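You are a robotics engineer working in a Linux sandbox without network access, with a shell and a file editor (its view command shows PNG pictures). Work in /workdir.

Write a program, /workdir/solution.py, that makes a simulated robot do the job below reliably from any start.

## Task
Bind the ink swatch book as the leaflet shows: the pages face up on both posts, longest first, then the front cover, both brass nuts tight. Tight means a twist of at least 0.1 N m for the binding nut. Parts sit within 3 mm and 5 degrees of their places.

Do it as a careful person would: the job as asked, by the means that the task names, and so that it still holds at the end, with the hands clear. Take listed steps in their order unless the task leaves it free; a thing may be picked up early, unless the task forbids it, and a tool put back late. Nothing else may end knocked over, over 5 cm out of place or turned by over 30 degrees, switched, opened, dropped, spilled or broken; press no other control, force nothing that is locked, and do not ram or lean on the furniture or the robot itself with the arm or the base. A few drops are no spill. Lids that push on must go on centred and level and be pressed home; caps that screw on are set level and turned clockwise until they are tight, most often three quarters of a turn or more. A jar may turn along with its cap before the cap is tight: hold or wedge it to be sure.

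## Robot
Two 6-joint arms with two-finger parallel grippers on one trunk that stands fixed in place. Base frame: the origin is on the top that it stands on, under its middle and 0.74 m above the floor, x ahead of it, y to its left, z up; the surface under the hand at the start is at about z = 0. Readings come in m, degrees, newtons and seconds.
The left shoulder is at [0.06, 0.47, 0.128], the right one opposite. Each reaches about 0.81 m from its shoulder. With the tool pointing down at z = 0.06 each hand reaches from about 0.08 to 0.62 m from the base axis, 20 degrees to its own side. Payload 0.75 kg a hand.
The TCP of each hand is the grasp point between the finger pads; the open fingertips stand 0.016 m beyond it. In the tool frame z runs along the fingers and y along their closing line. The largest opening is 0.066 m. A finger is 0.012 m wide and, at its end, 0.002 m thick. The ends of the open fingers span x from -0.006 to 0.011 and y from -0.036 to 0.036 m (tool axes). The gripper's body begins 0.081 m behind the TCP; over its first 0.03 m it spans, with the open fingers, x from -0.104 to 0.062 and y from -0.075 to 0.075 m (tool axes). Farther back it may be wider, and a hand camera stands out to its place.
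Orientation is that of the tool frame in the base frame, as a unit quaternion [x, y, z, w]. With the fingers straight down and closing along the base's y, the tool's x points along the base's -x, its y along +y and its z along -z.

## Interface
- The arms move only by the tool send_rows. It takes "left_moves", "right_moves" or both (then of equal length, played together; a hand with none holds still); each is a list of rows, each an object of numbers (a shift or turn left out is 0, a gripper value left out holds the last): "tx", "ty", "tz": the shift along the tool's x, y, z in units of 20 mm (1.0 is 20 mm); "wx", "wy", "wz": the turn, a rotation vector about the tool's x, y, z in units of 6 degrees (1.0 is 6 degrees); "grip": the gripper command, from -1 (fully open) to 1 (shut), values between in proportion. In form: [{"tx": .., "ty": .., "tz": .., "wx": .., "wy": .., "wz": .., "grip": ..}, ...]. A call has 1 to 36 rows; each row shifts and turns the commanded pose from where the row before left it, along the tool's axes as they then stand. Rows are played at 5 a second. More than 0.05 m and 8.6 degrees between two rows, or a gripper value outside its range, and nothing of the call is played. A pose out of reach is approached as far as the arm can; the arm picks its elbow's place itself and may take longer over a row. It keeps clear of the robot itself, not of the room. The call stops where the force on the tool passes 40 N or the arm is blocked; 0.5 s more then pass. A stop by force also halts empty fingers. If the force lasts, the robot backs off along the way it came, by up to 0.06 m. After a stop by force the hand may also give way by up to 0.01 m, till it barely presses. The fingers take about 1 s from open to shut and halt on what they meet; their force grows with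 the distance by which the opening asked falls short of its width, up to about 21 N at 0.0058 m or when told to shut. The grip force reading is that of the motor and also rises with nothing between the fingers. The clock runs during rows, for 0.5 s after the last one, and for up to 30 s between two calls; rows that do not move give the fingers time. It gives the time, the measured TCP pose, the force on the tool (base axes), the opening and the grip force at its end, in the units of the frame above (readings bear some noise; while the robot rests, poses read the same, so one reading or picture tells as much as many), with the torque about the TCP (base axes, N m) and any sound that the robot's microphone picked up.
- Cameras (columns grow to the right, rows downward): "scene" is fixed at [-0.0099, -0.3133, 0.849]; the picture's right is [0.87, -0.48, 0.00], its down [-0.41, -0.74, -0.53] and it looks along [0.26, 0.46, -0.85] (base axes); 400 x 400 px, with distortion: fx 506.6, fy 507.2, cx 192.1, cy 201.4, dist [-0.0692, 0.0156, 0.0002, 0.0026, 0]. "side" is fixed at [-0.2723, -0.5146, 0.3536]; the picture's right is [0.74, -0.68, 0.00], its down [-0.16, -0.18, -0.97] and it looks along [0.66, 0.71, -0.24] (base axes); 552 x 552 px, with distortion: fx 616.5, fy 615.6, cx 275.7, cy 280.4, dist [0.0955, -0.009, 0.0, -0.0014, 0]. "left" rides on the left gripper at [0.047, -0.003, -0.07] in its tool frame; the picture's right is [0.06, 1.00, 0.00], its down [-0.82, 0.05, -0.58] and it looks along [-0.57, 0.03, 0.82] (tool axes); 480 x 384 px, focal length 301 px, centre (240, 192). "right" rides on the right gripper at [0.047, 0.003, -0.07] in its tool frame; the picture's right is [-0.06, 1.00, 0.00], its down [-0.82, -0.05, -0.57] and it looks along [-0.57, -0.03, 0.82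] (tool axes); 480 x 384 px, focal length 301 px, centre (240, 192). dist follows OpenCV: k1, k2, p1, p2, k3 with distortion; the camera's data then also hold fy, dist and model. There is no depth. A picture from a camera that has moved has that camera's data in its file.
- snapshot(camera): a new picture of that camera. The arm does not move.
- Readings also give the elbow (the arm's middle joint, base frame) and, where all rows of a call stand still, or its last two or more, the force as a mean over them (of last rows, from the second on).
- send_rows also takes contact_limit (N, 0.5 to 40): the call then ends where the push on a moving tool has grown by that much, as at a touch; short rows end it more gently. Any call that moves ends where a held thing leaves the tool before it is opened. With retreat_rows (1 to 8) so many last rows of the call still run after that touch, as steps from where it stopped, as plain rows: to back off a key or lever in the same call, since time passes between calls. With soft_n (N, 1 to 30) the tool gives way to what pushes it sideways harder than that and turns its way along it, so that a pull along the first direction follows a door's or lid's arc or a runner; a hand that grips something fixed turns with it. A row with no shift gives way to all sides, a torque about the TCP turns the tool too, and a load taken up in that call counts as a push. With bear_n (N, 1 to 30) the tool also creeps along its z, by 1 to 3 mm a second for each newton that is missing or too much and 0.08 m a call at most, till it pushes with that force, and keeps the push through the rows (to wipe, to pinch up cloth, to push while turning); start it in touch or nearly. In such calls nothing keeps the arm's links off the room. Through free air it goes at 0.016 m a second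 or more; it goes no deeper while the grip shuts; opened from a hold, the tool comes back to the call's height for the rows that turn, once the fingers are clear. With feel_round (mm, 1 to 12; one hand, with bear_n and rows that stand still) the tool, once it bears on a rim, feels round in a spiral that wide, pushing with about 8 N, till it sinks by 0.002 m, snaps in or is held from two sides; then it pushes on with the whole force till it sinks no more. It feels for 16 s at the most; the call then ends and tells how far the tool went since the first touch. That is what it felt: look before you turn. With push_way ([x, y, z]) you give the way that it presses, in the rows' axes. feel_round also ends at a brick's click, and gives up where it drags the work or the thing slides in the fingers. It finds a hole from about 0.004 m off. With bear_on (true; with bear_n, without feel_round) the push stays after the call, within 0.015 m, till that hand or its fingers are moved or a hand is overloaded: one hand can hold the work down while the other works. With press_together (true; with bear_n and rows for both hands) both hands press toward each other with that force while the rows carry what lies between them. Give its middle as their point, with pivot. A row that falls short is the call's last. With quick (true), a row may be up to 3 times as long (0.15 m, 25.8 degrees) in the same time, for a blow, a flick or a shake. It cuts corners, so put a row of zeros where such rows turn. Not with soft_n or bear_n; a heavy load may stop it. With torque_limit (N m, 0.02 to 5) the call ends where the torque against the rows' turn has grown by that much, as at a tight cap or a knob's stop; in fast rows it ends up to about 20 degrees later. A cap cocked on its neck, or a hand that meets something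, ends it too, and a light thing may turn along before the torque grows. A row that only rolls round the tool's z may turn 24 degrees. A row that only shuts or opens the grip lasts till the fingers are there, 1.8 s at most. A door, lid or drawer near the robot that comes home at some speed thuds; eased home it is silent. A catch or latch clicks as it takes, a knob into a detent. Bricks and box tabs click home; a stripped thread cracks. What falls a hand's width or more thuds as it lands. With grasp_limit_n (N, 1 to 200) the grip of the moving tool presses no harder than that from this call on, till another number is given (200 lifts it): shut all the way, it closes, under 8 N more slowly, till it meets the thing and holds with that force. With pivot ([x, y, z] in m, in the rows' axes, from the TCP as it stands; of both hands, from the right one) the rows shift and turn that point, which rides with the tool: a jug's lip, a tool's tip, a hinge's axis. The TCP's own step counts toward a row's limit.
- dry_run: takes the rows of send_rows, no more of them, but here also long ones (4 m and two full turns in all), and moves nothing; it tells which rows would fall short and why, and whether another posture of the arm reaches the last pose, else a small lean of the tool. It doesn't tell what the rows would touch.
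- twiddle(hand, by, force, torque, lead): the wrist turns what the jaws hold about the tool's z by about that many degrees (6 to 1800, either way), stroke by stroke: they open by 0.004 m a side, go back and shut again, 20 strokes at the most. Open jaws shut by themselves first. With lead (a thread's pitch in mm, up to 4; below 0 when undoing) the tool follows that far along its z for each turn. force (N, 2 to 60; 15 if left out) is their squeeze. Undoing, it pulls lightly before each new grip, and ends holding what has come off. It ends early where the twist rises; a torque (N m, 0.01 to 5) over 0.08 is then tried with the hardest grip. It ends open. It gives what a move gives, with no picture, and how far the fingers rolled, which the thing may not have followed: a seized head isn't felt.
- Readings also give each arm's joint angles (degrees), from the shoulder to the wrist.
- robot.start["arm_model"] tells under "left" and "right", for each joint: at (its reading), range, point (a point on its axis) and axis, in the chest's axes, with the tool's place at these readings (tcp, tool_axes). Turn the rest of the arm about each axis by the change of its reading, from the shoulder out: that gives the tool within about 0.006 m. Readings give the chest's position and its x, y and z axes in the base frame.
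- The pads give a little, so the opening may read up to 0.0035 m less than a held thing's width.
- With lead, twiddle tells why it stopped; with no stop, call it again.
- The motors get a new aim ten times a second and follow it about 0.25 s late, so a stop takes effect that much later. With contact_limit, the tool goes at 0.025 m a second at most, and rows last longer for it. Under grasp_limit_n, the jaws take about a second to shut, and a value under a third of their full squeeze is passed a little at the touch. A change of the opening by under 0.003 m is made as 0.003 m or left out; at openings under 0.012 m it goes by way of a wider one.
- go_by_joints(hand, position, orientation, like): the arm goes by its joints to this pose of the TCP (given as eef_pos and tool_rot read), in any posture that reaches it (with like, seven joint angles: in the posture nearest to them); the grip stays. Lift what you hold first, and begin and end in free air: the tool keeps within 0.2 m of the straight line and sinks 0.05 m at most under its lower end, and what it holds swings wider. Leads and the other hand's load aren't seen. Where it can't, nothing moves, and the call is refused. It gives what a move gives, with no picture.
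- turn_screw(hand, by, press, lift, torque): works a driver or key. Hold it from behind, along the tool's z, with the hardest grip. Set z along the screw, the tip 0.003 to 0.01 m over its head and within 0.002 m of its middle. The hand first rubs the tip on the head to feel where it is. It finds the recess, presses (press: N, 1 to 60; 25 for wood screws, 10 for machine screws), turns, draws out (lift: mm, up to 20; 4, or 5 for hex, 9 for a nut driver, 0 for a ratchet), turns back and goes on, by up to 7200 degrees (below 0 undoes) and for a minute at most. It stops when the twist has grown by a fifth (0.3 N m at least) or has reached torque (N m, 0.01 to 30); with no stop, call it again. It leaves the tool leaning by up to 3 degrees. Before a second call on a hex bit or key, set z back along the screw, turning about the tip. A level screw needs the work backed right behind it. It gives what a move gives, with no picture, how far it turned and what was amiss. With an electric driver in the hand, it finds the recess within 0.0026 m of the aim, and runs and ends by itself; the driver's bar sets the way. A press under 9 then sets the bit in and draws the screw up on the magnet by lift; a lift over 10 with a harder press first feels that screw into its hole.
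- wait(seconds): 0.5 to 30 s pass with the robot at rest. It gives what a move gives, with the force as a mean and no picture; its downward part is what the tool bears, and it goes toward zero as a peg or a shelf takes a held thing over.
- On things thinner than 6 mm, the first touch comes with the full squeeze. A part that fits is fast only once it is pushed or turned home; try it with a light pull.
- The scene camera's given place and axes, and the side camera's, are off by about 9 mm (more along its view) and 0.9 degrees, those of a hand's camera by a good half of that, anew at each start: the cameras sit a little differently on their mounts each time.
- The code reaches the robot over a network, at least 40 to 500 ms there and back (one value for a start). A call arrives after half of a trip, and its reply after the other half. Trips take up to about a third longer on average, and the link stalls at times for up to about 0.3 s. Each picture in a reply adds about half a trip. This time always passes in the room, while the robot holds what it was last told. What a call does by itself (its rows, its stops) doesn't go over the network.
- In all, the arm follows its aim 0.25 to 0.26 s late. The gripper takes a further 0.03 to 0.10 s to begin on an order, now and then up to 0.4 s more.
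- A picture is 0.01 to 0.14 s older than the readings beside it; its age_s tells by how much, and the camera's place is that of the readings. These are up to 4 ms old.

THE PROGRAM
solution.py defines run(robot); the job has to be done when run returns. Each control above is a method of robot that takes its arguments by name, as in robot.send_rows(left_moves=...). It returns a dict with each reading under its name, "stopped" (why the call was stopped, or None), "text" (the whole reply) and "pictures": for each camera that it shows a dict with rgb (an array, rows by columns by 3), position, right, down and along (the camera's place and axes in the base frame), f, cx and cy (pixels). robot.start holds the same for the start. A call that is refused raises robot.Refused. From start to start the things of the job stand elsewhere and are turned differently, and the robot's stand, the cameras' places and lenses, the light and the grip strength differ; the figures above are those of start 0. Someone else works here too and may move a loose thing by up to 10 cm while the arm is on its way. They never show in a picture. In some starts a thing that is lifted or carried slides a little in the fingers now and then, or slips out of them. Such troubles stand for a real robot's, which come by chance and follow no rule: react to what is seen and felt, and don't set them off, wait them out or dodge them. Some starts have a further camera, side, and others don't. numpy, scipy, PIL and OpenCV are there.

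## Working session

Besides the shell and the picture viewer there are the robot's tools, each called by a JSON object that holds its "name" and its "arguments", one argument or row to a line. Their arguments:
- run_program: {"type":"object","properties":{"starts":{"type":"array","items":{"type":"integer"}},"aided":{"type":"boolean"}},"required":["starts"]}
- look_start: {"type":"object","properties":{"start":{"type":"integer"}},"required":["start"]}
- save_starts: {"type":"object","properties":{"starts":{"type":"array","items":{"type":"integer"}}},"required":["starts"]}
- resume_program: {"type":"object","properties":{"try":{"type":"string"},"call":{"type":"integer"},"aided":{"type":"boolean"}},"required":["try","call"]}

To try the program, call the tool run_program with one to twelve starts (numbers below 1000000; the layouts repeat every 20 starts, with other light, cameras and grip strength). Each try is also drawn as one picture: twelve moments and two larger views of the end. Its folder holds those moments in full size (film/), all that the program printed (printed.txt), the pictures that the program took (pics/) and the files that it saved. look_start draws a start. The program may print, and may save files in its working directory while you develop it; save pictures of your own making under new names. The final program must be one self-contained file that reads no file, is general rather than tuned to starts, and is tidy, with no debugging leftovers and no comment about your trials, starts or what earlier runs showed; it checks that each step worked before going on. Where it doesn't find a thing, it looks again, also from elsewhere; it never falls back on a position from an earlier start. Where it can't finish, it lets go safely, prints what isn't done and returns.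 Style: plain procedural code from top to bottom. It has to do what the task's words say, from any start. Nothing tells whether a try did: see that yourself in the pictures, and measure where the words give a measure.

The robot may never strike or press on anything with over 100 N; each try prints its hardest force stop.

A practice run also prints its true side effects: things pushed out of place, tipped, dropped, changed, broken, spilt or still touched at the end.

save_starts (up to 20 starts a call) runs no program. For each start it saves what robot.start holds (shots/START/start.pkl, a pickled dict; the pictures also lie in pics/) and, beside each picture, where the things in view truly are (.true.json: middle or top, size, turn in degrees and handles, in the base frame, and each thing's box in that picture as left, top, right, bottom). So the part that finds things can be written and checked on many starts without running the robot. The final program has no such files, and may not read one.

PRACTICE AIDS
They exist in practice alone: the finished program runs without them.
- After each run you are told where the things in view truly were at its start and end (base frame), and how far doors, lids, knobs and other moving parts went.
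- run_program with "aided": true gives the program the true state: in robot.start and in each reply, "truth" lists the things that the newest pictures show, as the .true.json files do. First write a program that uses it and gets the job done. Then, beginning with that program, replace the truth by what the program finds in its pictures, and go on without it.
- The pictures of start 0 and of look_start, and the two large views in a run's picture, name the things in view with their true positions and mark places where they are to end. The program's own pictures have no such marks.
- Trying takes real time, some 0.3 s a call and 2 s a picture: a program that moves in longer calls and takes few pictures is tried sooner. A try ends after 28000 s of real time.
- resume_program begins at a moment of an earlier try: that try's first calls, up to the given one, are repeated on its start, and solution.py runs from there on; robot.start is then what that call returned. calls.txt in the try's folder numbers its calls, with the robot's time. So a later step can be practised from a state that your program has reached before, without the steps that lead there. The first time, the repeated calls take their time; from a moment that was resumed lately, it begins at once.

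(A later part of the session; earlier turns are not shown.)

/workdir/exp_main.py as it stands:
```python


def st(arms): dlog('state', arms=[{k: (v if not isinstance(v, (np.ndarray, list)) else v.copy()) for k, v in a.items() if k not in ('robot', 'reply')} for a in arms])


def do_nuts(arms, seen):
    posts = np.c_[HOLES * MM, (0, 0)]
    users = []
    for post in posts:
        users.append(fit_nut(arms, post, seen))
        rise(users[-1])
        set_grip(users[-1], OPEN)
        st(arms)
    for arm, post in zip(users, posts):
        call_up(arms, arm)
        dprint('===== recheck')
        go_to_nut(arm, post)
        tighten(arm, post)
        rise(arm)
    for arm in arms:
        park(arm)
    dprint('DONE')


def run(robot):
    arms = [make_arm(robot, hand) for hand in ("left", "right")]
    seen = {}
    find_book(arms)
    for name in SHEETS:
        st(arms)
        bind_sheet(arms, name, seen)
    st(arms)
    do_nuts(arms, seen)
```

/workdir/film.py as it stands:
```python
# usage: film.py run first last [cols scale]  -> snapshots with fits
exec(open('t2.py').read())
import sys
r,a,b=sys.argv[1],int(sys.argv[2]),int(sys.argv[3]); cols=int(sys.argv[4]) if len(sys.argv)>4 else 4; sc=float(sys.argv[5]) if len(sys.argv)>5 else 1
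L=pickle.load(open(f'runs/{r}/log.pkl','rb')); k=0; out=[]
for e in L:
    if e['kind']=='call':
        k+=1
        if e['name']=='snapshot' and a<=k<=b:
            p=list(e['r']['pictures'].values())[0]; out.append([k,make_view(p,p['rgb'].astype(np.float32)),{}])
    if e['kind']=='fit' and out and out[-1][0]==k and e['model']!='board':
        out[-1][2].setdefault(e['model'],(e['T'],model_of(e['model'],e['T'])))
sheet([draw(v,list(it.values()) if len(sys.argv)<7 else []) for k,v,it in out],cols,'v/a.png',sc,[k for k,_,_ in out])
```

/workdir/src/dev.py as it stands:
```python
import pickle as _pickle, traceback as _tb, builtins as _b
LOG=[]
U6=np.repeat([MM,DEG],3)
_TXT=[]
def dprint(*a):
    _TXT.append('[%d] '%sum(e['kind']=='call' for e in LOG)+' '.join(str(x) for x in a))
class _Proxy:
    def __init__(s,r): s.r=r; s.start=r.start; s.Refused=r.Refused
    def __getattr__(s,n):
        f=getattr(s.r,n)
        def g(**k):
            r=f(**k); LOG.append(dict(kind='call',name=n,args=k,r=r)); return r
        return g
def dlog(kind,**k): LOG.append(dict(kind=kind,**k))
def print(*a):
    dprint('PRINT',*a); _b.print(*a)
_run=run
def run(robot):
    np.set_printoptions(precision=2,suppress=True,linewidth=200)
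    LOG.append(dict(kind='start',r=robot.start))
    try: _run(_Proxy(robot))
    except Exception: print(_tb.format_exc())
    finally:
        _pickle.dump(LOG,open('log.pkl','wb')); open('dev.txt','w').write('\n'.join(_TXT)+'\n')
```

{"name": "run_program", "arguments": {
  "starts": [1,5,7,8,12,13]
}}

```text
start 1: the program ran to its end; ended at 714 s after 539 calls; force stops 0; side effects: none; picture: runs/024_start1/film.png
truly, at the start (base frame, m): purple swatch page middle [0.318, -0.085, 0.017], turned -88.0 degrees; blue swatch page middle [0.22, 0.345, 0.017], turned -93.0 degrees; green swatch page middle [0.416, -0.085, 0.017], turned -89.0 degrees; yellow swatch page middle [0.416, 0.345, 0.017], turned -87.0 degrees; pink swatch page middle [0.22, -0.085, 0.017], turned -92.0 degrees; red swatch page middle [0.318, 0.345, 0.017], turned -91.0 degrees; front cover middle [0.418, 0.13, 0.017], turned -90.0 degrees; binding nut middle [0.343, 0.175, 0.012], turned 90.0 degrees; binding nut middle [0.342, 0.077, 0.012], turned -166.0 degrees; grey project board middle [0.318, 0.13, 0.008], turned -90.0 degrees; swatch book leaflet middle [0.582, 0.151, 0.133], turned -90.0 degrees; back cover middle [0.258, 0.13, 0.023], turned -90.0 degrees
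truly, at the end (base frame, m): purple swatch page middle [0.259, 0.132, 0.011], turned -90.0 degrees; blue swatch page middle [0.259, 0.137, 0.014], turned -90.0 degrees; green swatch page middle [0.259, 0.141, 0.017], turned -90.0 degrees; yellow swatch page middle [0.259, 0.144, 0.02], turned -90.0 degrees; pink swatch page middle [0.259, 0.148, 0.023], turned -90.0 degrees; red swatch page middle [0.259, 0.152, 0.026], turned -89.0 degrees; front cover middle [0.259, 0.157, 0.029], turned -90.0 degrees; binding nut middle [0.274, 0.117, 0.037], turned 66.0 degrees; binding nut middle [0.274, 0.197, 0.037], turned -175.0 degrees; back cover middle [0.259, 0.128, 0.023], turned -90.0 degrees; grey project board middle [0.319, 0.129, 0.008], turned -90.0 degrees; swatch book leaflet middle [0.582, 0.151, 0.133], turned -90.0 degrees

start 5: the program ran to its end; ended at 720 s after 544 calls; force stops 0; side effects: none; picture: runs/024_start5/film.png
truly, at the start (base frame, m): purple swatch page middle [0.318, -0.185, 0.017], turned -88.0 degrees; blue swatch page middle [0.22, 0.245, 0.017], turned -93.0 degrees; green swatch page middle [0.416, -0.185, 0.017], turned -89.0 degrees; yellow swatch page middle [0.416, 0.245, 0.017], turned -87.0 degrees; pink swatch page middle [0.22, -0.185, 0.017], turned -92.0 degrees; red swatch page middle [0.318, 0.245, 0.017], turned -91.0 degrees; front cover middle [0.418, 0.03, 0.017], turned -90.0 degrees; binding nut middle [0.343, 0.075, 0.012], turned 90.0 degrees; binding nut middle [0.356, 0.01, 0.012], turned 154.0 degrees; grey project board middle [0.318, 0.03, 0.008], turned -90.0 degrees; back cover middle [0.258, 0.03, 0.023], turned -90.0 degrees; swatch book leaflet middle [0.586, 0.03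, 0.133], turned -90.0 degrees
truly, at the end (base frame, m): purple swatch page middle [0.258, 0.033, 0.011], turned -90.0 degrees; blue swatch page middle [0.259, 0.037, 0.014], turned -90.0 degrees; green swatch page middle [0.258, 0.042, 0.017], turned -90.0 degrees; yellow swatch page middle [0.259, 0.046, 0.02], turned -90.0 degrees; pink swatch page middle [0.258, 0.049, 0.023], turned -90.0 degrees; red swatch page middle [0.258, 0.053, 0.026], turned -90.0 degrees; front cover middle [0.259, 0.058, 0.029], turned -90.0 degrees; binding nut middle [0.273, 0.018, 0.037], turned 69.0 degrees; binding nut middle [0.273, 0.098, 0.037], turned 138.0 degrees; back cover middle [0.258, 0.029, 0.023], turned -90.0 degrees; grey project board middle [0.318, 0.029, 0.008], turned -90.0 degrees

start 7: the program ran to its end; ended at 882 s after 619 calls; force stops 0; side effects: none; picture: runs/024_start7/film.png
truly, at the start (base frame, m): purple swatch page middle [0.368, -0.135, 0.017], turned -88.0 degrees; blue swatch page middle [0.27, 0.295, 0.017], turned -93.0 degrees; green swatch page middle [0.466, -0.135, 0.017], turned -89.0 degrees; yellow swatch page middle [0.466, 0.295, 0.017], turned -87.0 degrees; pink swatch page middle [0.27, -0.135, 0.017], turned -92.0 degrees; red swatch page middle [0.368, 0.295, 0.017], turned -91.0 degrees; front cover middle [0.468, 0.08, 0.017], turned -90.0 degrees; binding nut middle [0.393, 0.125, 0.012], turned 90.0 degrees; binding nut middle [0.385, 0.057, 0.012], turned -142.0 degrees; back cover middle [0.308, 0.08, 0.023], turned -90.0 degrees; grey project board middle [0.368, 0.08, 0.008], turned -90.0 degrees; swatch book leaflet middle [0.636, 0.08, 0.133], turned -90.0 degrees
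truly, at the end (base frame, m): purple swatch page middle [0.309, 0.084, 0.011], turned -90.0 degrees; blue swatch page middle [0.309, 0.087, 0.014], turned -90.0 degrees; green swatch page middle [0.309, 0.091, 0.017], turned -90.0 degrees; yellow swatch page middle [0.309, 0.095, 0.02], turned -90.0 degrees; pink swatch page middle [0.308, 0.1, 0.023], turned -90.0 degrees; red swatch page middle [0.308, 0.103, 0.026], turned -90.0 degrees; front cover middle [0.308, 0.108, 0.029], turned -90.0 degrees; binding nut middle [0.324, 0.069, 0.037], turned 62.0 degrees; binding nut middle [0.324, 0.149, 0.037], turned -159.0 degrees; back cover middle [0.309, 0.08, 0.023], turned -90.0 degrees; grey project board middle [0.368, 0.08, 0.008], turned -90.0 degrees

start 8: the program ran to its end; ended at 877 s after 655 calls; force stops 0; side effects: none; picture: runs/024_start8/film.png
truly, at the start (base frame, m): purple swatch page middle [0.318, -0.085, 0.017], turned -88.0 degrees; blue swatch page middle [0.22, 0.345, 0.017], turned -93.0 degrees; green swatch page middle [0.416, -0.085, 0.017], turned -89.0 degrees; yellow swatch page middle [0.416, 0.345, 0.017], turned -87.0 degrees; pink swatch page middle [0.22, -0.085, 0.017], turned -92.0 degrees; red swatch page middle [0.318, 0.345, 0.017], turned -91.0 degrees; front cover middle [0.418, 0.13, 0.017], turned -90.0 degrees; binding nut middle [0.343, 0.175, 0.012], turned 90.0 degrees; binding nut middle [0.355, 0.11, 0.012], turned 29.0 degrees; grey project board middle [0.318, 0.13, 0.008], turned -90.0 degrees; back cover middle [0.258, 0.13, 0.023], turned -90.0 degrees; swatch book leaflet middle [0.586, 0.13, 0.133], turned -90.0 degrees
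truly, at the end (base frame, m): purple swatch page middle [0.258, 0.132, 0.011], turned -90.0 degrees; blue swatch page middle [0.258, 0.136, 0.014], turned -90.0 degrees; green swatch page middle [0.257, 0.14, 0.017], turned -90.0 degrees; yellow swatch page middle [0.258, 0.145, 0.02], turned -90.0 degrees; pink swatch page middle [0.258, 0.148, 0.023], turned -90.0 degrees; red swatch page middle [0.258, 0.152, 0.026], turned -90.0 degrees; front cover middle [0.258, 0.158, 0.029], turned -90.0 degrees; binding nut middle [0.273, 0.118, 0.037], turned 72.0 degrees; binding nut middle [0.273, 0.198, 0.037], turned 7.0 degrees; back cover middle [0.258, 0.129, 0.023], turned -90.0 degrees; grey project board middle [0.318, 0.128, 0.008], turned -90.0 degrees; swatch book leaflet middle [0.586, 0.13, 0.133], turned -90.0 degrees

start 12: the program ran to its end; ended at 621 s after 431 calls; force stops 0; side effects: none; picture: runs/024_start12/film.png
truly, at the start (base frame, m): purple swatch page middle [0.368, -0.135, 0.017], turned -88.0 degrees; blue swatch page middle [0.27, 0.295, 0.017], turned -93.0 degrees; green swatch page middle [0.466, -0.135, 0.017], turned -89.0 degrees; yellow swatch page middle [0.466, 0.295, 0.017], turned -87.0 degrees; pink swatch page middle [0.27, -0.135, 0.017], turned -92.0 degrees; red swatch page middle [0.368, 0.295, 0.017], turned -91.0 degrees; front cover middle [0.468, 0.08, 0.017], turned -90.0 degrees; binding nut middle [0.393, 0.125, 0.012], turned 90.0 degrees; binding nut middle [0.393, 0.035, 0.012], turned 90.0 degrees; back cover middle [0.308, 0.08, 0.023], turned -90.0 degrees; grey project board middle [0.368, 0.08, 0.008], turned -90.0 degrees; swatch book leaflet middle [0.634, 0.061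, 0.133], turned -90.0 degrees
truly, at the end (base frame, m): purple swatch page middle [0.308, 0.085, 0.011], turned -90.0 degrees; blue swatch page middle [0.308, 0.089, 0.014], turned -90.0 degrees; green swatch page middle [0.308, 0.094, 0.017], turned -90.0 degrees; yellow swatch page middle [0.308, 0.098, 0.02], turned -90.0 degrees; pink swatch page middle [0.308, 0.101, 0.023], turned -90.0 degrees; red swatch page middle [0.308, 0.105, 0.026], turned -90.0 degrees; front cover middle [0.308, 0.11, 0.029], turned -90.0 degrees; binding nut middle [0.323, 0.15, 0.037], turned 80.0 degrees; binding nut middle [0.457, -0.032, 0.012], turned 94.0 degrees; grey project board middle [0.368, 0.081, 0.008], turned -90.0 degrees; back cover middle [0.308, 0.081, 0.023], turned -90.0 degrees; swatch book leaflet middle [0.634, 0.061, 0.133], turned -90.0 degrees
Traceback (most recent call last):
  File "solution.py", line 1221, in run
    try: _run(_Proxy(robot))
         ~~~~^^^^^^^^^^^^^^^
  File "solution.py", line 1200, in run
    do_nuts(arms, seen)
    ~~~~~~~^^^^^^^^^^^^
  File "solution.py", line 1177, in do_nuts
    users.append(fit_nut(arms, post, seen))
                 ~~~~~~~^^^^^^^^^^^^^^^^^^
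  File "solution.py", line 1141, in fit_nut
    arm, grip = choose_nut_grip(arms, seen["nut"], post)
                ~~~~~~~~~~~~~~~^^^^^^^^^^^^^^^^^^^^^^^^^
  File "solution.py", line 1030, in choose_nut_grip
    raise Unfinished("a nut is out of reach")
<run_path>.Unfinished: a nut is out of reach

start 13: the program ran to its end; ended at 691 s after 571 calls; force stops 0; side effects: none; picture: runs/024_start13/film.png
truly, at the start (base frame, m): purple swatch page middle [0.368, -0.135, 0.017], turned -88.0 degrees; blue swatch page middle [0.27, 0.295, 0.017], turned -93.0 degrees; green swatch page middle [0.466, -0.135, 0.017], turned -89.0 degrees; yellow swatch page middle [0.466, 0.295, 0.017], turned -87.0 degrees; pink swatch page middle [0.27, -0.135, 0.017], turned -92.0 degrees; red swatch page middle [0.368, 0.295, 0.017], turned -91.0 degrees; front cover middle [0.468, 0.08, 0.017], turned -90.0 degrees; binding nut middle [0.393, 0.125, 0.012], turned 90.0 degrees; binding nut middle [0.393, 0.035, 0.012], turned 90.0 degrees; back cover middle [0.308, 0.08, 0.023], turned -90.0 degrees; grey project board middle [0.368, 0.08, 0.008], turned -90.0 degrees; swatch book leaflet middle [0.636, 0.08, 0.133], turned -90.0 degrees
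truly, at the end (base frame, m): purple swatch page middle [0.308, 0.084, 0.011], turned -90.0 degrees; blue swatch page middle [0.308, 0.088, 0.014], turned -90.0 degrees; green swatch page middle [0.309, 0.091, 0.017], turned -90.0 degrees; yellow swatch page middle [0.309, 0.095, 0.02], turned -90.0 degrees; pink swatch page middle [0.308, 0.1, 0.023], turned -90.0 degrees; red swatch page middle [0.309, 0.104, 0.026], turned -90.0 degrees; front cover middle [0.308, 0.109, 0.029], turned -90.0 degrees; binding nut middle [0.323, 0.149, 0.037], turned 74.0 degrees; binding nut middle [0.323, 0.069, 0.037], turned 73.0 degrees; back cover middle [0.308, 0.08, 0.023], turned -90.0 degrees; grey project board middle [0.368, 0.08, 0.008], turned -90.0 degrees
```

```bash
cd /workdir; cat > sumr.py <<'E'
import sys,re,glob
for r in sorted(glob.glob(f'runs/{sys.argv[1]}_start*'),key=lambda r:int(r.split('start')[1])):
    out=[];c=0;lost=0
    for l in open(r+'/dev.txt'):
        m=re.match(r'\[(\d+)\] +(.*)',l)
        if not m: continue
        k,t=m.groups()
        if t.startswith('====='): 
            if c: out.append(f'c{c}')
            c=0; w=t.split()[1:]; out.append(f'|{k}:'+(w[0][:3]+w[1][0].upper()+''.join('/'+x for x in w[2:] if x not in('0','25')) if len(w)>1 else w[0][:3]))
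        elif t.startswith('CAUGHT'): c+=1
        elif t.startswith('seated False'): out.append('UNSEATED')
        elif t.startswith(('PUT','blocked','resting','felt','DONE','PRINT','LOST','RELAY','PAT')): out.append(t[:60 if t.startswith('PRINT') else 8].strip())
    print(r.split('_')[1],' '.join(out))
E
python3 sumr.py 024; awk -F'[][]' '$2>=405' runs/024_start12/dev.txt | grep -v "see \|score\|grid" | cut -c1-130 | head -20
```

```text
start1 |21:purL |63:bluL/10 c4 |128:greR c2 |206:yelL c1 |254:pinL |286:redL |318:covL |349:nutL |433:nutL resting |511:rec |525:rec DONE
start5 |22:purR |87:bluL c1 |137:greR c1 |178:yelL c1 |218:pinR c4 |275:redL c1 |318:covL |350:nutL |431:nutL felt sto |517:rec |530:rec DONE
start7 |21:purR |84:bluL |120:greR c2 |174:yelL |214:pinR |263:redL c1 |300:covL c1 |339:nutL resting |424:nutL felt sto PUT BACK |462:nutL felt Non PUT BACK |501:nutL felt sto |581:rec |599:rec DONE
start8 |21:purL c1 |82:bluL/10 |121:greR |153:greR |169:greR |208:greL/-20 |247:yelL c1 |310:pinL c2 |355:redL c3 |411:covL c1 |459:nutL resting |545:nutL |627:rec |641:rec DONE
start12 |21:purR c1 |91:bluL c1 |135:greR c1 |200:yelL |233:pinR c1 |274:redL |307:covL c1 |342:nutL |350:nutL PRINT Traceback (most recent call last):
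start13 |21:purR |82:bluL c1 |124:greR c1 |177:yelL |213:pinR c1 |256:redL |289:covL UNSEATED c2 |332:covL |352:nutL |369:nutL |451:nutL felt Non |543:rec |556:rec DONE
[406]    centre [-0.11 -0.43 -1.74] [12.17 14.78 37.33]
[408]   stroke 37.3 False -145 0.0223 [0.6, -0.9, 0.0] [-0.13, -0.02, 0.06] [-0.99  0.71 42.07]
[411]    centre [-0.69 -1.35 -1.82] [11.97 14.37 36.58]
[413]   stroke 36.6 False -144 0.0223 [1.1, -2.5, 0.6] [-0.13, -0.03, 0.07] [-1.02  0.45 42.19]
[416]    centre [-0.19 -0.36 -1.86] [12.17 14.3  36.22]
[418]   stroke 36.2 True 96 0.0223 [1.9, -1.0, 0.4] [0.09, 0.03, -0.14] [-0.8  -0.29 41.94]
[419]    stop: stopped in row 4 (left hand): the torque grew by the amount asked; the
[421]    centre [-0.71  0.37 -1.92] [12.47 15.7  35.63]
[423]   stroke 35.6 True 84 0.0223 [0.5, -1.1, 1.5] [0.02, 0.07, -0.24] [-0.41  0.28 42.08]
[424]    stop: stopped in row 3 (left hand): the torque grew by the amount asked; the
[431] FOUND nut [194.9  148.84  12.  ] 0.0 0.0
[431] PRINT Traceback (most recent call last):
```

```bash
cd /workdir && python3 film.py 024_start12 415 431 4 0.7 raw
```

```text
(no output)
```

View /workdir/v/a.png

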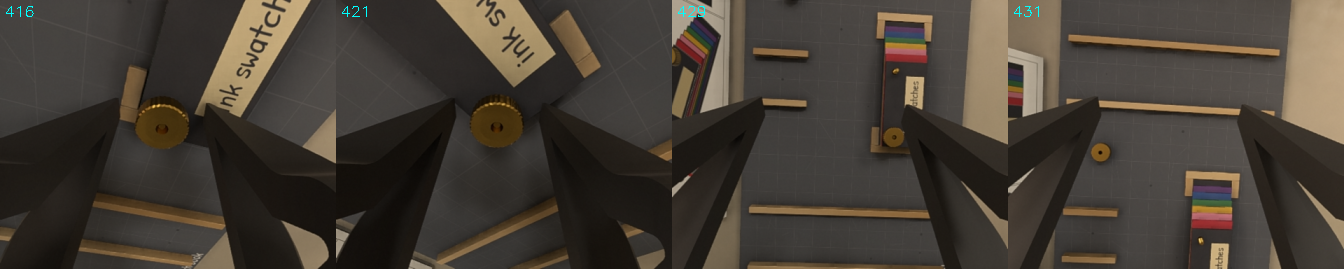

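```bash
cd /workdir && cat b.sh && wc -l src/*.py exp_main.py && cat src/a_base.py
```

```text
#!/bin/sh
python3 build.py src/a_base.py src/b_vision.py src/c_arm.py src/d_look.py src/e_sheets.py src/f_nuts.py "$@" src/dev.py && python3 -c "import ast;ast.parse(open('solution.py').read())"
   94 src/a_base.py
  279 src/b_vision.py
  217 src/c_arm.py
  223 src/d_look.py
   24 src/dev.py
  198 src/e_sheets.py
  156 src/f_nuts.py
   33 exp_main.py
 1224 total
"""Bind the ink swatch book: six pages and the front cover onto two posts, then two nuts.

Places are kept in the book's frame: origin at the back cover's flush end, on its centre line
and on the board; x along the cover, y toward the posts, z up. A sheet has the same frame on
its top face, a nut has its frame in the middle of its top face.
"""
import cv2
import numpy as np
from numpy.linalg import inv, norm
from scipy.ndimage import gaussian_filter1d
from scipy.optimize import least_squares
from scipy.spatial.transform import Rotation

MM = 0.001
DEG = np.pi / 180

# The parts (mm), in the leaflet's order.
SHEETS = {"purple": 156, "blue": 148, "green": 140, "yellow": 132, "pink": 124, "red": 116,
          "cover": 106}
HOLES = np.array([[13.0, 15.0], [93.0, 15.0]])
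SHEET_THICKNESS = 3 * MM
POST_TOP = 35 * MM
POST_SHOULDER = 25.3 * MM
RAIL_TOP = 9 * MM
NUT_HEIGHT = 12 * MM
NUT_WALL = 9 * MM
BOARD_TOP = 6 * MM
LEAFLET_FOOT = 220 * MM
GRID_PITCH = 25.32
COLOURS = {"board": (72, 73, 77), "purple": (130, 72, 160), "blue": (48, 84, 142),
           "green": (58, 135, 72), "yellow": (195, 145, 38), "pink": (235, 155, 172),
           "red": (170, 40, 48), "cover": (50, 49, 52), "white": (230, 226, 215),
           "label": (222, 200, 148), "wood": (200, 162, 112), "brass": (170, 125, 42),
           "hole": (22, 22, 22)}

JOINTS = [0, 1, 3, 4, 5, 6]
OPEN = 66 * MM


class Unfinished(Exception):
    """A step that could not be done."""


# ---------------------------------------------------------------- poses

def pose(shift=(0, 0, 0), turn=(0, 0, 0)):
    matrix = np.eye(4)
    matrix[:3, :3] = cv2.Rodrigues(np.array(turn, float))[0]
    matrix[:3, 3] = shift
    return matrix


def yawed(shift, yaw):
    return pose(shift, (0, 0, yaw))


def turn_of(matrix):
    return Rotation.from_matrix(matrix[:3, :3]).as_rotvec()


def yaw_of(matrix):
    return np.arctan2(matrix[1, 0], matrix[0, 0])


def tilt_of(matrix):
    return np.arccos(min(abs(matrix[2, 2]), 1.0))


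def difference(start, end):
    """Shift and turn from start to end, in the axes of start."""
    step = inv(start) @ end
    return np.r_[step[:3, 3], turn_of(step)]


def between(start, end, share):
    step = difference(start, end) * share
    return start @ pose(step[:3], step[3:])


def apply(matrix, points):
    return np.asarray(points) @ matrix[:3, :3].T + matrix[:3, 3]


def from_axes(position, *axes):
    matrix = pose(position)
    matrix[:3, :3] = Rotation.from_matrix(np.column_stack(axes)).as_matrix()
    return matrix


def tool_down(position, heading, lean):
    """Fingers down, the camera's side toward heading, the fingertips leaning that way."""
    return yawed(position, heading) @ pose(turn=(np.pi, 0, 0)) @ pose(turn=(0, lean, 0))
```

```bash
cd /workdir && cat src/b_vision.py
```

```text
# ---------------------------------------------------------------- models of the parts
# A model is an array of short edge pieces: middle, half length, the direction to the inner
# side, the usual change of log colour toward that side (all zero for a thin light line), and
# whether other things may show behind the edge.

def contrast(inner, outer, outline=False):
    return np.r_[np.log((np.array(COLOURS[inner]) + 15.0) / (np.array(COLOURS[outer]) + 15.0)), outline]


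def edge_pieces(start, end, inward, change, step=8.0, trim=1.5):
    start, end = np.array(start, float), np.array(end, float)
    length = norm(end - start)
    way = (end - start) / length
    count = max(1, round((length - 2 * trim) / step))
    half = (length - 2 * trim) / count / 2
    return [np.r_[np.r_[start + way * (trim + half * (2 * i + 1)), way * half, inward] * MM, change]
            for i in range(count)]


def line_pieces(start, end, height, change, **options):
    way = np.subtract(end, start) / norm(np.subtract(end, start))
    return edge_pieces((*start, height), (*end, height), (-way[1], way[0], 0), change, **options)


def outline_pieces(corners, height, change):
    return [piece for i, corner in enumerate(corners)
            for piece in line_pieces(corners[i - 1], corner, height, change)]


def box_pieces(x0, x1, y0, y1, change):
    return outline_pieces([(x0, y0), (x1, y0), (x1, y1), (x0, y1)], 0, change)


def circle_pieces(middle, radius, change, count):
    ways = [np.array([np.cos(a), np.sin(a)]) for a in np.arange(count) * 2 * np.pi / count]
    return [np.r_[np.r_[middle + radius * way, 0, -way[1] * 2 * radius / count,
                        way[0] * 2 * radius / count, 0, -way, 0] * MM, change] for way in ways]


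def sheet_model(name):
    length = SHEETS[name]
    pieces = box_pieces(0, length, -26, 26, contrast(name, "board", True))
    if name == "cover":
        pieces += box_pieces(18, 88, -22, 0, contrast("label", name))
    else:
        pieces += box_pieces(4, length - 12, -22, 4, contrast("white", name))
    for hole in HOLES:
        pieces += circle_pieces(hole, 3.3, contrast("hole", name, True), 8)
    return np.array(pieces)


def nut_model():
    middle = np.zeros(2)
    return np.array(circle_pieces(middle, 11.65, contrast("brass", "board", True), 24)
                    + circle_pieces(middle, 2.7, contrast("hole", "brass", True), 12))


def jig_model():
    bracket = np.array([(-10.4, -36.4), (23.5, -36.4), (23.5, -26.6), (-0.5, -26.6),
                        (-0.5, 26.6), (23.5, 26.6), (23.5, 36.4), (-10.4, 36.4)])
    change = contrast("wood", "board")
    return np.array(outline_pieces(bracket, 3.5, change)
                    + outline_pieces((164, 0) - bracket, 3.5, change))


def grid_model():
    pieces = []
    for x in 81.9 + GRID_PITCH * np.arange(-12, 13):
        for y in 59.8 + GRID_PITCH * np.arange(-5, 6):
            for end in ((x + GRID_PITCH, y), (x, y + GRID_PITCH)):
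                pieces += line_pieces((x, y), end, 0, np.zeros(4), step=GRID_PITCH, trim=0.5)
    pieces = np.array(pieces)
    return pieces[(abs(pieces[:, 0] - 82 * MM) > 95 * MM) | (abs(pieces[:, 1]) > 37 * MM)]


def fingers_model(gap):
    """The outline of the fingers' ends as their camera sees it, in the tool's frame."""
    edges = [((8.4, 0, 16.1), (-1.55, 0, 16), (0, 1, 0)), ((-1.55, 0, 16), (-18.7, 4.8, -30), (0, 1, 0)),
             ((8.4, 1.3, 16.1), (14.5, 15.6, -15.4), (-1, 0, 0))]
    middle = np.array([0, gap / MM / 2, 0])
    return np.array([piece for mirror in ((1, 1, 1), (1, -1, 1)) for start, end, inward in edges
                     for piece in edge_pieces((start + middle) * mirror, (end + middle) * mirror,
                                              np.multiply(inward, mirror), (-0.5, -0.5, -0.5, 0), 3.0, 1.0)])


MODELS = {name: sheet_model(name) for name in SHEETS}
MODELS.update(nut=nut_model(), jig=jig_model())
MODELS["board"] = np.vstack([MODELS["jig"], grid_model()])


# ---------------------------------------------------------------- finding models in pictures

def line_layer(rgb):
    """Thin light lines, in units of the picture's grain; nothing near strong edges."""
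    grey = np.log(rgb.mean(axis=2) + 15)
    wide = cv2.GaussianBlur(grey, (0, 0), 2.5)
    lines = cv2.GaussianBlur(grey, (0, 0), 0.8) - wide
    slope = np.hypot(*np.gradient(wide))
    calm = cv2.dilate(slope, np.ones((7, 7), np.uint8)) < 0.02
    grain = 1.5 * np.median(abs(lines[calm])) + 0.0005 if calm.any() else 1.0
    return np.clip(lines / grain, -4, 4) * calm


def project(view, points):
    """Pixels of points given in the camera's frame."""
    return points[..., :2] / np.maximum(points[..., 2:], MM) * view["f"] + view["centre"]


def hide(view, points):
    """A copy of the view in which the hull of these points (camera frame) is not looked at."""
    hull = cv2.convexHull(np.clip(project(view, points), -4000, 4000).astype(np.int32))
    return dict(view, free=cv2.fillConvexPoly(view["free"].copy(), hull, 0))


def is_free(view, pixels):
    height, width = view["free"].shape
    column, row = np.round(pixels).astype(int).T
    inside = (column >= 3) & (column < width - 3) & (row >= 3) & (row < height - 3)
    return inside & (view["free"][row.clip(0, height - 1), column.clip(0, width - 1)] > 0)


def edge_profiles(view, placed, model, reach):
    """How well each visible piece matches at each offset across it; 1 is a clear match."""
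    middle = project(view, apply(placed, model[:, :3]))
    half = project(view, apply(placed, model[:, :3] + model[:, 3:6])) - middle
    inward = project(view, apply(placed, model[:, :3] + model[:, 6:9])) - middle
    shown = (is_free(view, middle) & is_free(view, middle + 0.7 * half)
             & is_free(view, middle - 0.7 * half))
    model, middle, half, inward = model[shown], middle[shown], half[shown], inward[shown]
    across = half[:, ::-1] * (-1, 1) / (norm(half, axis=1, keepdims=True) + 1e-9)
    across *= np.sign((across * inward).sum(axis=1, keepdims=True))
    offsets = np.arange(-reach - 3, reach + 3.1, 0.5)
    if not len(model):
        return model, middle, across, offsets[6:-6], np.zeros((0, len(offsets) - 12))
    along = np.linspace(-1, 1, 25)
    spots = (middle[:, None, None] + along[:, None, None] * half[:, None, None]
             + offsets[:, None] * across[:, None, None]).astype(np.float32)
    values = cv2.remap(view["layers"], spots.reshape(len(model), -1, 2), None, cv2.INTER_LINEAR,
                       borderMode=cv2.BORDER_REPLICATE)
    values = values.reshape(len(model), len(along), len(offsets), 4).mean(axis=1)
    colour = values[..., :3] / (values[..., :3].mean(axis=1, keepdims=True) + 15)
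    slope = 12 * gaussian_filter1d(colour, 1.8, axis=1, order=1)
    change = model[:, 9:12]
    size = (change ** 2).sum(axis=1, keepdims=True)
    match = np.einsum("nsc,nc->ns", slope, change) / np.maximum(size, 1e-9)
    match = np.where(model[:, 12:] > 0, norm(slope, axis=2), np.where(size > 0, match, values[..., 3] / 2.5))
    return model, middle, across, offsets[6:-6], match[:, 6:-6]


def best_picture_shift(across, offsets, match):
    """The shift in the picture that lines up the most pieces."""
    steps = offsets[::2]
    shifts = np.stack(np.meshgrid(steps, steps), axis=-1).reshape(-1, 2)
    shifts = shifts[norm(shifts, axis=1) <= offsets[-1]]
    index = np.round((shifts @ across.T - offsets[0]) * 2).astype(int)
    blurred = gaussian_filter1d(match.clip(0, 1), offsets[-1] / 4, axis=1)
    return shifts[blurred[np.arange(len(match)), index].sum(axis=1).argmax()]


def fit_model(view, guess, model, spread, reach=8):
    """Refine a model's pose in the camera's frame. spread: how far it may shift and turn.

    Returns the pose, the pieces in view and which of them match.
    """
    pivot = np.zeros(3)
    state = np.zeros(6)
    placed = guess
    for stage, radius in enumerate([reach, max(reach // 2, 4), 4, 3, 3]):
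        seen, middle, across, offsets, match = edge_profiles(view, placed, model, radius)
        if len(seen) < 8:
            return guess, model, np.zeros(len(model), bool)
        expected = np.zeros(len(seen))
        if stage == 0:
            pivot = seen[:, :3].mean(axis=0)
            expected = across @ best_picture_shift(across, offsets, match)
        inner = match[:, 1:-1]
        peaks = (inner >= match[:, :-2]) & (inner > match[:, 2:]) & (inner > 0.2)
        nearness = np.exp(-((offsets[1:-1] - expected[:, None]) / radius) ** 2)
        index = (peaks * np.tanh(inner) * nearness).argmax(axis=1) + 1
        before, peak, after = (match[np.arange(len(seen)), index + k] for k in (-1, 0, 1))
        found = offsets[index] + 0.25 * (before - after) / np.minimum(before - 2 * peak + after, -1e-9)
        trust = peaks.any(axis=1) * np.tanh(2 * peak.clip(0)) ** 2
        target = middle + np.where(trust > 0, found, 0)[:, None] * across
        misses = np.where(trust > 0, found - expected, 0)
        for width in np.geomspace(radius / 1.5, radius / 5, 4):
            weight = trust / (1 + (misses / width) ** 2) ** 2 / (width / 1.5) ** 2
            slopes = piece_slopes(view, placed, seen[:, :3], pivot, across)
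            misses = ((target - project(view, apply(placed, seen[:, :3]))) * across).sum(axis=1)
            state += np.linalg.solve(slopes.T @ (slopes * weight[:, None]) + np.diag(spread ** -2.0),
                                     slopes.T @ (weight * misses) - state / spread ** 2)
            placed = guess @ pose(pivot + state[:3], state[3:]) @ pose(-pivot)
            misses = ((target - project(view, apply(placed, seen[:, :3]))) * across).sum(axis=1)
    return placed, seen, (trust > 0) & (abs(misses) < 0.8)


def piece_slopes(view, placed, points, pivot, across):
    """Pixels that each piece moves across itself per shift and turn of the model."""
    spots = apply(placed, points)
    depth = spots[:, 2:]
    push = np.c_[across, -(across * spots[:, :2] / depth).sum(axis=1)] * view["f"] / depth
    push = push @ placed[:3, :3]
    return np.c_[push, np.cross(points - pivot, push)]


def colours_at(view, placed, spots):
    """Log colours at those of the spots (mm, on a part's top face) that are in view."""
    pixels = project(view, apply(placed, np.array([(x, y, 0) for x, y in spots]) * MM))
    column, row = np.round(pixels[is_free(view, pixels)]).astype(int).T
    return np.log(view["layers"][row, column, :3] + 15)


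def is_nut(view, placed):
    """Whether there is a plain disc at this pose that stands out from what is around it."""
    ways = np.array([(np.cos(a), np.sin(a)) for a in np.arange(0, 360, 15) * DEG])
    top = colours_at(view, placed, np.vstack([radius * ways for radius in (5, 7, 9.5)]))
    around = colours_at(view, placed, 15 * ways)
    return (len(top) > 20 and len(around) > 3 and np.ptp(np.percentile(top.mean(axis=1), (10, 90))) < 0.45
            and (norm(around - np.median(top, axis=0), axis=1) > 0.2).mean() > 0.5)


def sheet_name(view, placed):
    """Which sheet lies at this pose, by its colour against that of its light print."""
    body = colours_at(view, placed, [(x, y) for x in range(4, 103, 3) for y in (7, 9, 21, 23)])
    light = colours_at(view, placed, [(x, y) for x in range(20, 86, 2) for y in (-20.5, -1.5, 2.5)])
    if min(len(body), len(light)) < 8:
        return None
    seen = np.percentile(light, 80, axis=0) - np.median(body, axis=0)
    misses = {}
    for name in SHEETS:
        known = contrast("label" if name == "cover" else "white", name)[:3]
        if np.corrcoef(seen, known)[0, 1] > 0.82:
            misses[name] = norm(seen - known)
    return min(misses, key=misses.get, default=None)


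def spread_of(shift, lift, tilt, yaw):
    return np.array([shift * MM, shift * MM, lift * MM, tilt * DEG, tilt * DEG, yaw * DEG])


def search_model(view, camera, model, height, middle, radius, yaws, cell=2 * MM):
    """Poses of a level model within radius of middle, the best first, each with its score."""
    centre = model[:, :3].mean(axis=0)
    margin = int(np.ceil(norm(model[:, :2] - centre[:2], axis=1).max() / cell)) + 1
    count = 2 * int(radius / cell) + 1
    ticks = (np.arange(2 * (count + 2 * margin)) - count - 2 * margin + 0.5) * cell / 2
    xs, ys = np.meshgrid(middle[0] + ticks, middle[1] + ticks)
    ground = np.stack([xs, ys, np.full_like(xs, height + centre[2])], axis=-1)
    pixels = project(view, apply(inv(camera), ground)).astype(np.float32)
    top = cv2.remap(view["layers"][..., :3], pixels, None, cv2.INTER_LINEAR,
                    borderMode=cv2.BORDER_REPLICATE)
    free = cv2.remap(view["free"], pixels, None, cv2.INTER_NEAREST)[::2, ::2]
    top = np.log(cv2.GaussianBlur(cv2.resize(top, free.shape[::-1], interpolation=cv2.INTER_AREA),
                                  (0, 0), 0.7) + 15)
    slope_y, slope_x = np.gradient(top, axis=(0, 1))
    changes, kinds = np.unique(model[:, 9:12], axis=0, return_inverse=True)
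    fields = []
    for change in changes:
        dx, dy = (slope @ (change / (change @ change)).astype(np.float32) for slope in (slope_x, slope_y))
        scale = free / np.sqrt(dx ** 2 + dy ** 2 + 0.12 ** 2)
        fields.append((dx * scale, dy * scale))
    best, best_yaw = np.full((count, count), -1.0), np.zeros((count, count))
    for yaw in yaws:
        turn = yawed((0, 0, 0), yaw)
        cells = np.round(apply(turn, model[:, :3] - centre)[:, :2] / cell).astype(int) + margin
        score = np.zeros((count, count), np.float32)
        for (i, j), (nx, ny, _), kind in zip(cells, apply(turn, model[:, 6:9] / MM), kinds.ravel()):
            dx, dy = fields[kind]
            score += float(nx) * dx[j:j + count, i:i + count] + float(ny) * dy[j:j + count, i:i + count]
        best_yaw[score > best] = yaw
        best = np.maximum(best, score)
    results = []
    for _ in range(4):
        j, i = np.unravel_index(best.argmax(), best.shape)
        spot = np.r_[middle[:2] + (np.array([i, j]) - count // 2) * cell, height]
        results.append((best[j, i] / len(model), yawed(spot, best_yaw[j, i]) @ pose(-centre * (1, 1, 0))))
        cv2.circle(best, (int(i), int(j)), int(6 * MM / cell), -1.0, -1)
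    return results
```

```bash
cd /workdir && cat src/c_arm.py
```

```text
# ---------------------------------------------------------------- the arms
# The readings come from the motors. Each arm learns from its own pictures of the board how
# they relate to the truth: where the book lies, the joints' offsets, the camera's seat.

DOUBT = np.r_[[50 * MM] * 2, 3 * MM, [0.3 * DEG] * 2, 15 * DEG,
              0.1 * DEG, [1.5 * DEG] * 2, [3 * DEG] * 3,
              [4 * MM] * 3, [0.6 * DEG] * 3,
              [1 * DEG] * 2, [3 * DEG] * 2]
PRESSING = 5.5


def read_pose(reply, hand):
    matrix = pose(reply[hand + "_eef_pos"])
    matrix[:3, :3] = Rotation.from_quat(reply[hand + "_tool_rot"]).as_matrix()
    return matrix


def camera_of(picture):
    return from_axes(picture["position"], picture["right"], picture["down"], picture["along"])


def make_arm(robot, hand):
    start = robot.start
    model = start["arm_model"][hand]
    chest = np.array(start["chest position"])
    axes = np.array(model["axis"])[JOINTS]
    tool = read_pose(start, hand)
    arm = {"robot": robot, "hand": hand, "side": 1 if hand == "left" else -1,
           "zero": np.array(model["at"])[JOINTS] * DEG,
           "range": np.array(model["range"])[JOINTS] * DEG,
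           "points": np.array(model["point"])[JOINTS] + chest,
           "axes": axes / norm(axes, axis=1, keepdims=True),
           "tool": from_axes(model["tcp"] + chest, *model["tool_axes"]),
           "seat": inv(tool) @ camera_of(start["pictures"][hand]),
           "command": tool, "book": np.eye(4), "errors": np.zeros(len(DOUBT)),
           "doubt": DOUBT.copy(), "trim": np.eye(4), "fixes": [], "way": np.zeros(6),
           "sag": np.zeros(6), "parked": False}
    note_reply(arm, start)
    return arm


def forward(arm, joints):
    """The tool's pose and its Jacobian, in the base frame."""
    chain = np.eye(4)
    points, axes = [], []
    for point, axis, angle in zip(arm["points"], arm["axes"], joints - arm["zero"]):
        points.append(apply(chain, point))
        axes.append(chain[:3, :3] @ axis)
        link = pose(turn=axis * angle)
        link[:3, 3] = point - link[:3, :3] @ point
        chain = chain @ link
    tool = chain @ arm["tool"]
    return tool, np.r_[np.cross(axes, tool[:3, 3] - np.array(points)).T, np.array(axes).T]


def solve_joints(arm, target, joints, place=None):
    """Joints near the given ones that bring the tool to target, and the distance left."""
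    joints = joints.copy()
    for _ in range(40):
        tool, jacobian = forward(arm, joints)
        miss = difference(place(arm, joints) if place else tool, target)
        miss = np.r_[tool[:3, :3] @ miss[:3], tool[:3, :3] @ miss[3:]]
        if norm(miss) < 1e-5:
            break
        step = np.linalg.solve(jacobian.T @ jacobian + 1e-5 * np.eye(6), jacobian.T @ miss)
        joints += step / max(1, abs(step).max() / 0.3)
        joints[2] = max(joints[2], arm["range"][2, 0])
    return joints, norm(miss)


def modelled_tool(arm, joints, errors):
    levers = forward(arm, joints)[1][2, 1:5]
    true_joints = joints + errors[6:12] + np.r_[0, errors[18:] * levers, 0]
    return inv(arm["book"] @ pose(errors[:3], errors[3:6])) @ forward(arm, true_joints)[0]


def tool_at(arm, joints=None):
    """Where the tool truly is in the book's frame, now or at the given readings."""
    return modelled_tool(arm, arm["joints"] if joints is None else joints, arm["errors"]) @ arm["trim"]


def camera_seat(arm, errors=None):
    errors = arm["errors"] if errors is None else errors
    return pose(errors[12:15], errors[15:18]) @ arm["seat"]


def camera_at(arm):
    return tool_at(arm) @ camera_seat(arm)


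def anchor(arm, camera):
    """Make the arm's model agree with a measured pose of its camera."""
    arm["trim"] = inv(modelled_tool(arm, arm["joints"], arm["errors"])) @ camera @ inv(camera_seat(arm))


def learn(arm, camera):
    arm["fixes"].append((arm["joints"], camera))
    estimate_errors(arm)


def estimate_errors(arm):
    """Fit the arm's errors to all measured poses of its camera."""
    def misses(scaled):
        errors = scaled * arm["doubt"]
        seat = camera_seat(arm, errors)
        rows = [difference(modelled_tool(arm, joints, errors) @ seat, seen) / spread_of(0.5, 0.5, 0.15, 0.15)
                for joints, seen in arm["fixes"]]
        return np.r_[np.ravel(rows), scaled]

    arm["errors"] = least_squares(misses, arm["errors"] / arm["doubt"], max_nfev=5).x * arm["doubt"]
    arm["trim"] = np.eye(4)


def note_reply(arm, reply):
    hand = arm["hand"]
    rough = np.array(reply[hand + "_joint angles"])[JOINTS] * DEG
    arm["joints"] = solve_joints(arm, read_pose(reply, hand), rough)[0]
    arm["gap"] = reply[hand + "_finger_gap"]
    arm["reply"] = reply


def play(arm, commands, **options):
    """Play commanded poses (base frame), one a row. Returns why it was stopped, if it was."""
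    grip = options.pop("grip", None)
    for first in range(0, len(commands), 36):
        rows = []
        for command in commands[first:first + 36]:
            step = difference(arm["command"], command) / np.repeat([20 * MM, 6 * DEG], 3)
            rows.append(dict(zip(("tx", "ty", "tz", "wx", "wy", "wz"), step.tolist())))
            if grip is not None:
                rows[-1]["grip"] = float(grip)
            arm["command"] = command
        reply = arm["robot"].send_rows(**{arm["hand"] + "_moves": rows}, **options)
        note_reply(arm, reply)
        if reply["stopped"]:
            arm["command"] = read_pose(reply, arm["hand"])
            return reply["stopped"]
    return None


def posture_for(arm, target):
    """The joints for a pose of the tool, or None where it is out of easy reach."""
    joints = np.array([0, 0, 90, 0, 70, 0]) * DEG
    toward = apply(arm["book"], target[:3, 3]) - arm["points"][0]
    ahead = forward(arm, joints)[0][:3, 3] - arm["points"][0]
    joints[0] = (np.arctan2(toward[1], toward[0]) - np.arctan2(ahead[1], ahead[0])) * arm["axes"][0, 2]
    joints[5] = difference(tool_at(arm, joints), target)[5] * arm["axes"][5] @ arm["tool"][:3, 2]
    joints, miss = solve_joints(arm, target, joints, tool_at)
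    joints = (joints + np.pi) % (2 * np.pi) - np.pi
    room = np.minimum(joints - arm["range"][:, 0], arm["range"][:, 1] - joints)
    easy = room.min() > 4 * DEG and 25 * DEG < joints[2] < 151 * DEG and joints[4] > 10 * DEG
    return joints if miss < MM and easy else None


def is_pressing(arm):
    return arm["reply"][arm["hand"] + "_ft_force"][2] > PRESSING


def friction(arm, joints):
    """How far each joint trails its command. The shoulder's friction grows with its load."""
    lever = abs(forward(arm, joints)[1][2, 1])
    return np.array([0.21, 1.45 * lever, 0.35, 0, 0, 0.15]) * DEG


def move(arm, target, stride=20 * MM):
    """Bring the tool straight to a pose, leading each joint by its sag and its friction."""
    start, joints = tool_at(arm), arm["joints"]
    step = difference(start, target)
    count = int(np.ceil(max(norm(step[:3]) / stride, norm(step[3:]) / (4.5 * DEG), 1e-6)))
    sag = solve_joints(arm, arm["command"], joints)[0] - joints - arm["way"] * friction(arm, joints)
    if not is_pressing(arm) and not arm["reply"].get("stopped") and abs(sag).max() < 5 * DEG:
        arm["sag"] = sag
    commands = []
    for share in np.arange(1, count + 1) / count:
        ahead = solve_joints(arm, between(start, target, share ** 2 * (3 - 2 * share)), joints, tool_at)[0]
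        arm["way"] = np.clip(arm["way"] + (ahead - joints) / (0.1 * DEG), -1, 1)
        joints = ahead
        commands.append(forward(arm, joints + arm["sag"] + arm["way"] * friction(arm, joints))[0])
    path = [arm["command"]]
    for command in commands + commands[-1:]:
        step = difference(path[-1], command)
        count = int(max(norm(step[:3]) / (45 * MM), norm(step[3:]) / (8 * DEG))) + 1
        path += [between(path[-1], command, (i + 1) / count) for i in range(count)]
    return play(arm, path[1:])


def step_down(arm, goal, height):
    """Move to this height over the goal, taking out most of what the tool is off sideways.

    Returns by how much it stays too high.
    """
    target = between(tool_at(arm), goal, 0.7)
    target[2, 3] = goal[2, 3] + height
    move(arm, target, 5 * MM)
    return tool_at(arm)[2, 3] - target[2, 3]


def set_grip(arm, gap, force=200):
    play(arm, [arm["command"]], grip=1 - 2 * gap / OPEN, grasp_limit_n=force)


def make_view(picture, rgb):
    return {"layers": np.dstack([rgb, line_layer(rgb)]).astype(np.float32), "f": picture["f"],
            "centre": np.array([picture["cx"], picture["cy"]]) - 0.5,
            "free": np.ones(rgb.shape[:2], np.uint8), "picture": picture}


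def take_view(arm):
    """A new picture from the hand's camera, with the fingers blanked out."""
    picture = arm["robot"].snapshot(camera=arm["hand"])["pictures"][arm["hand"]]
    view = make_view(picture, picture["rgb"].astype(np.float32))
    outline = np.array([(9.7, 0, 17), (9.7, 3, 17), (-3, 0, 17), (-26, 6, -45), (22, 6, -45),
                        (22, 30, -45), (-26, 30, -45)]) * MM + (0, arm["gap"] / 2 - MM, 0)
    for side in (1, -1):
        view = hide(view, apply(inv(camera_seat(arm)), outline * (1, side, 1)))
    dlog('view', camera=camera_at(arm), free=view['free'], tool=tool_at(arm))
    return view
```

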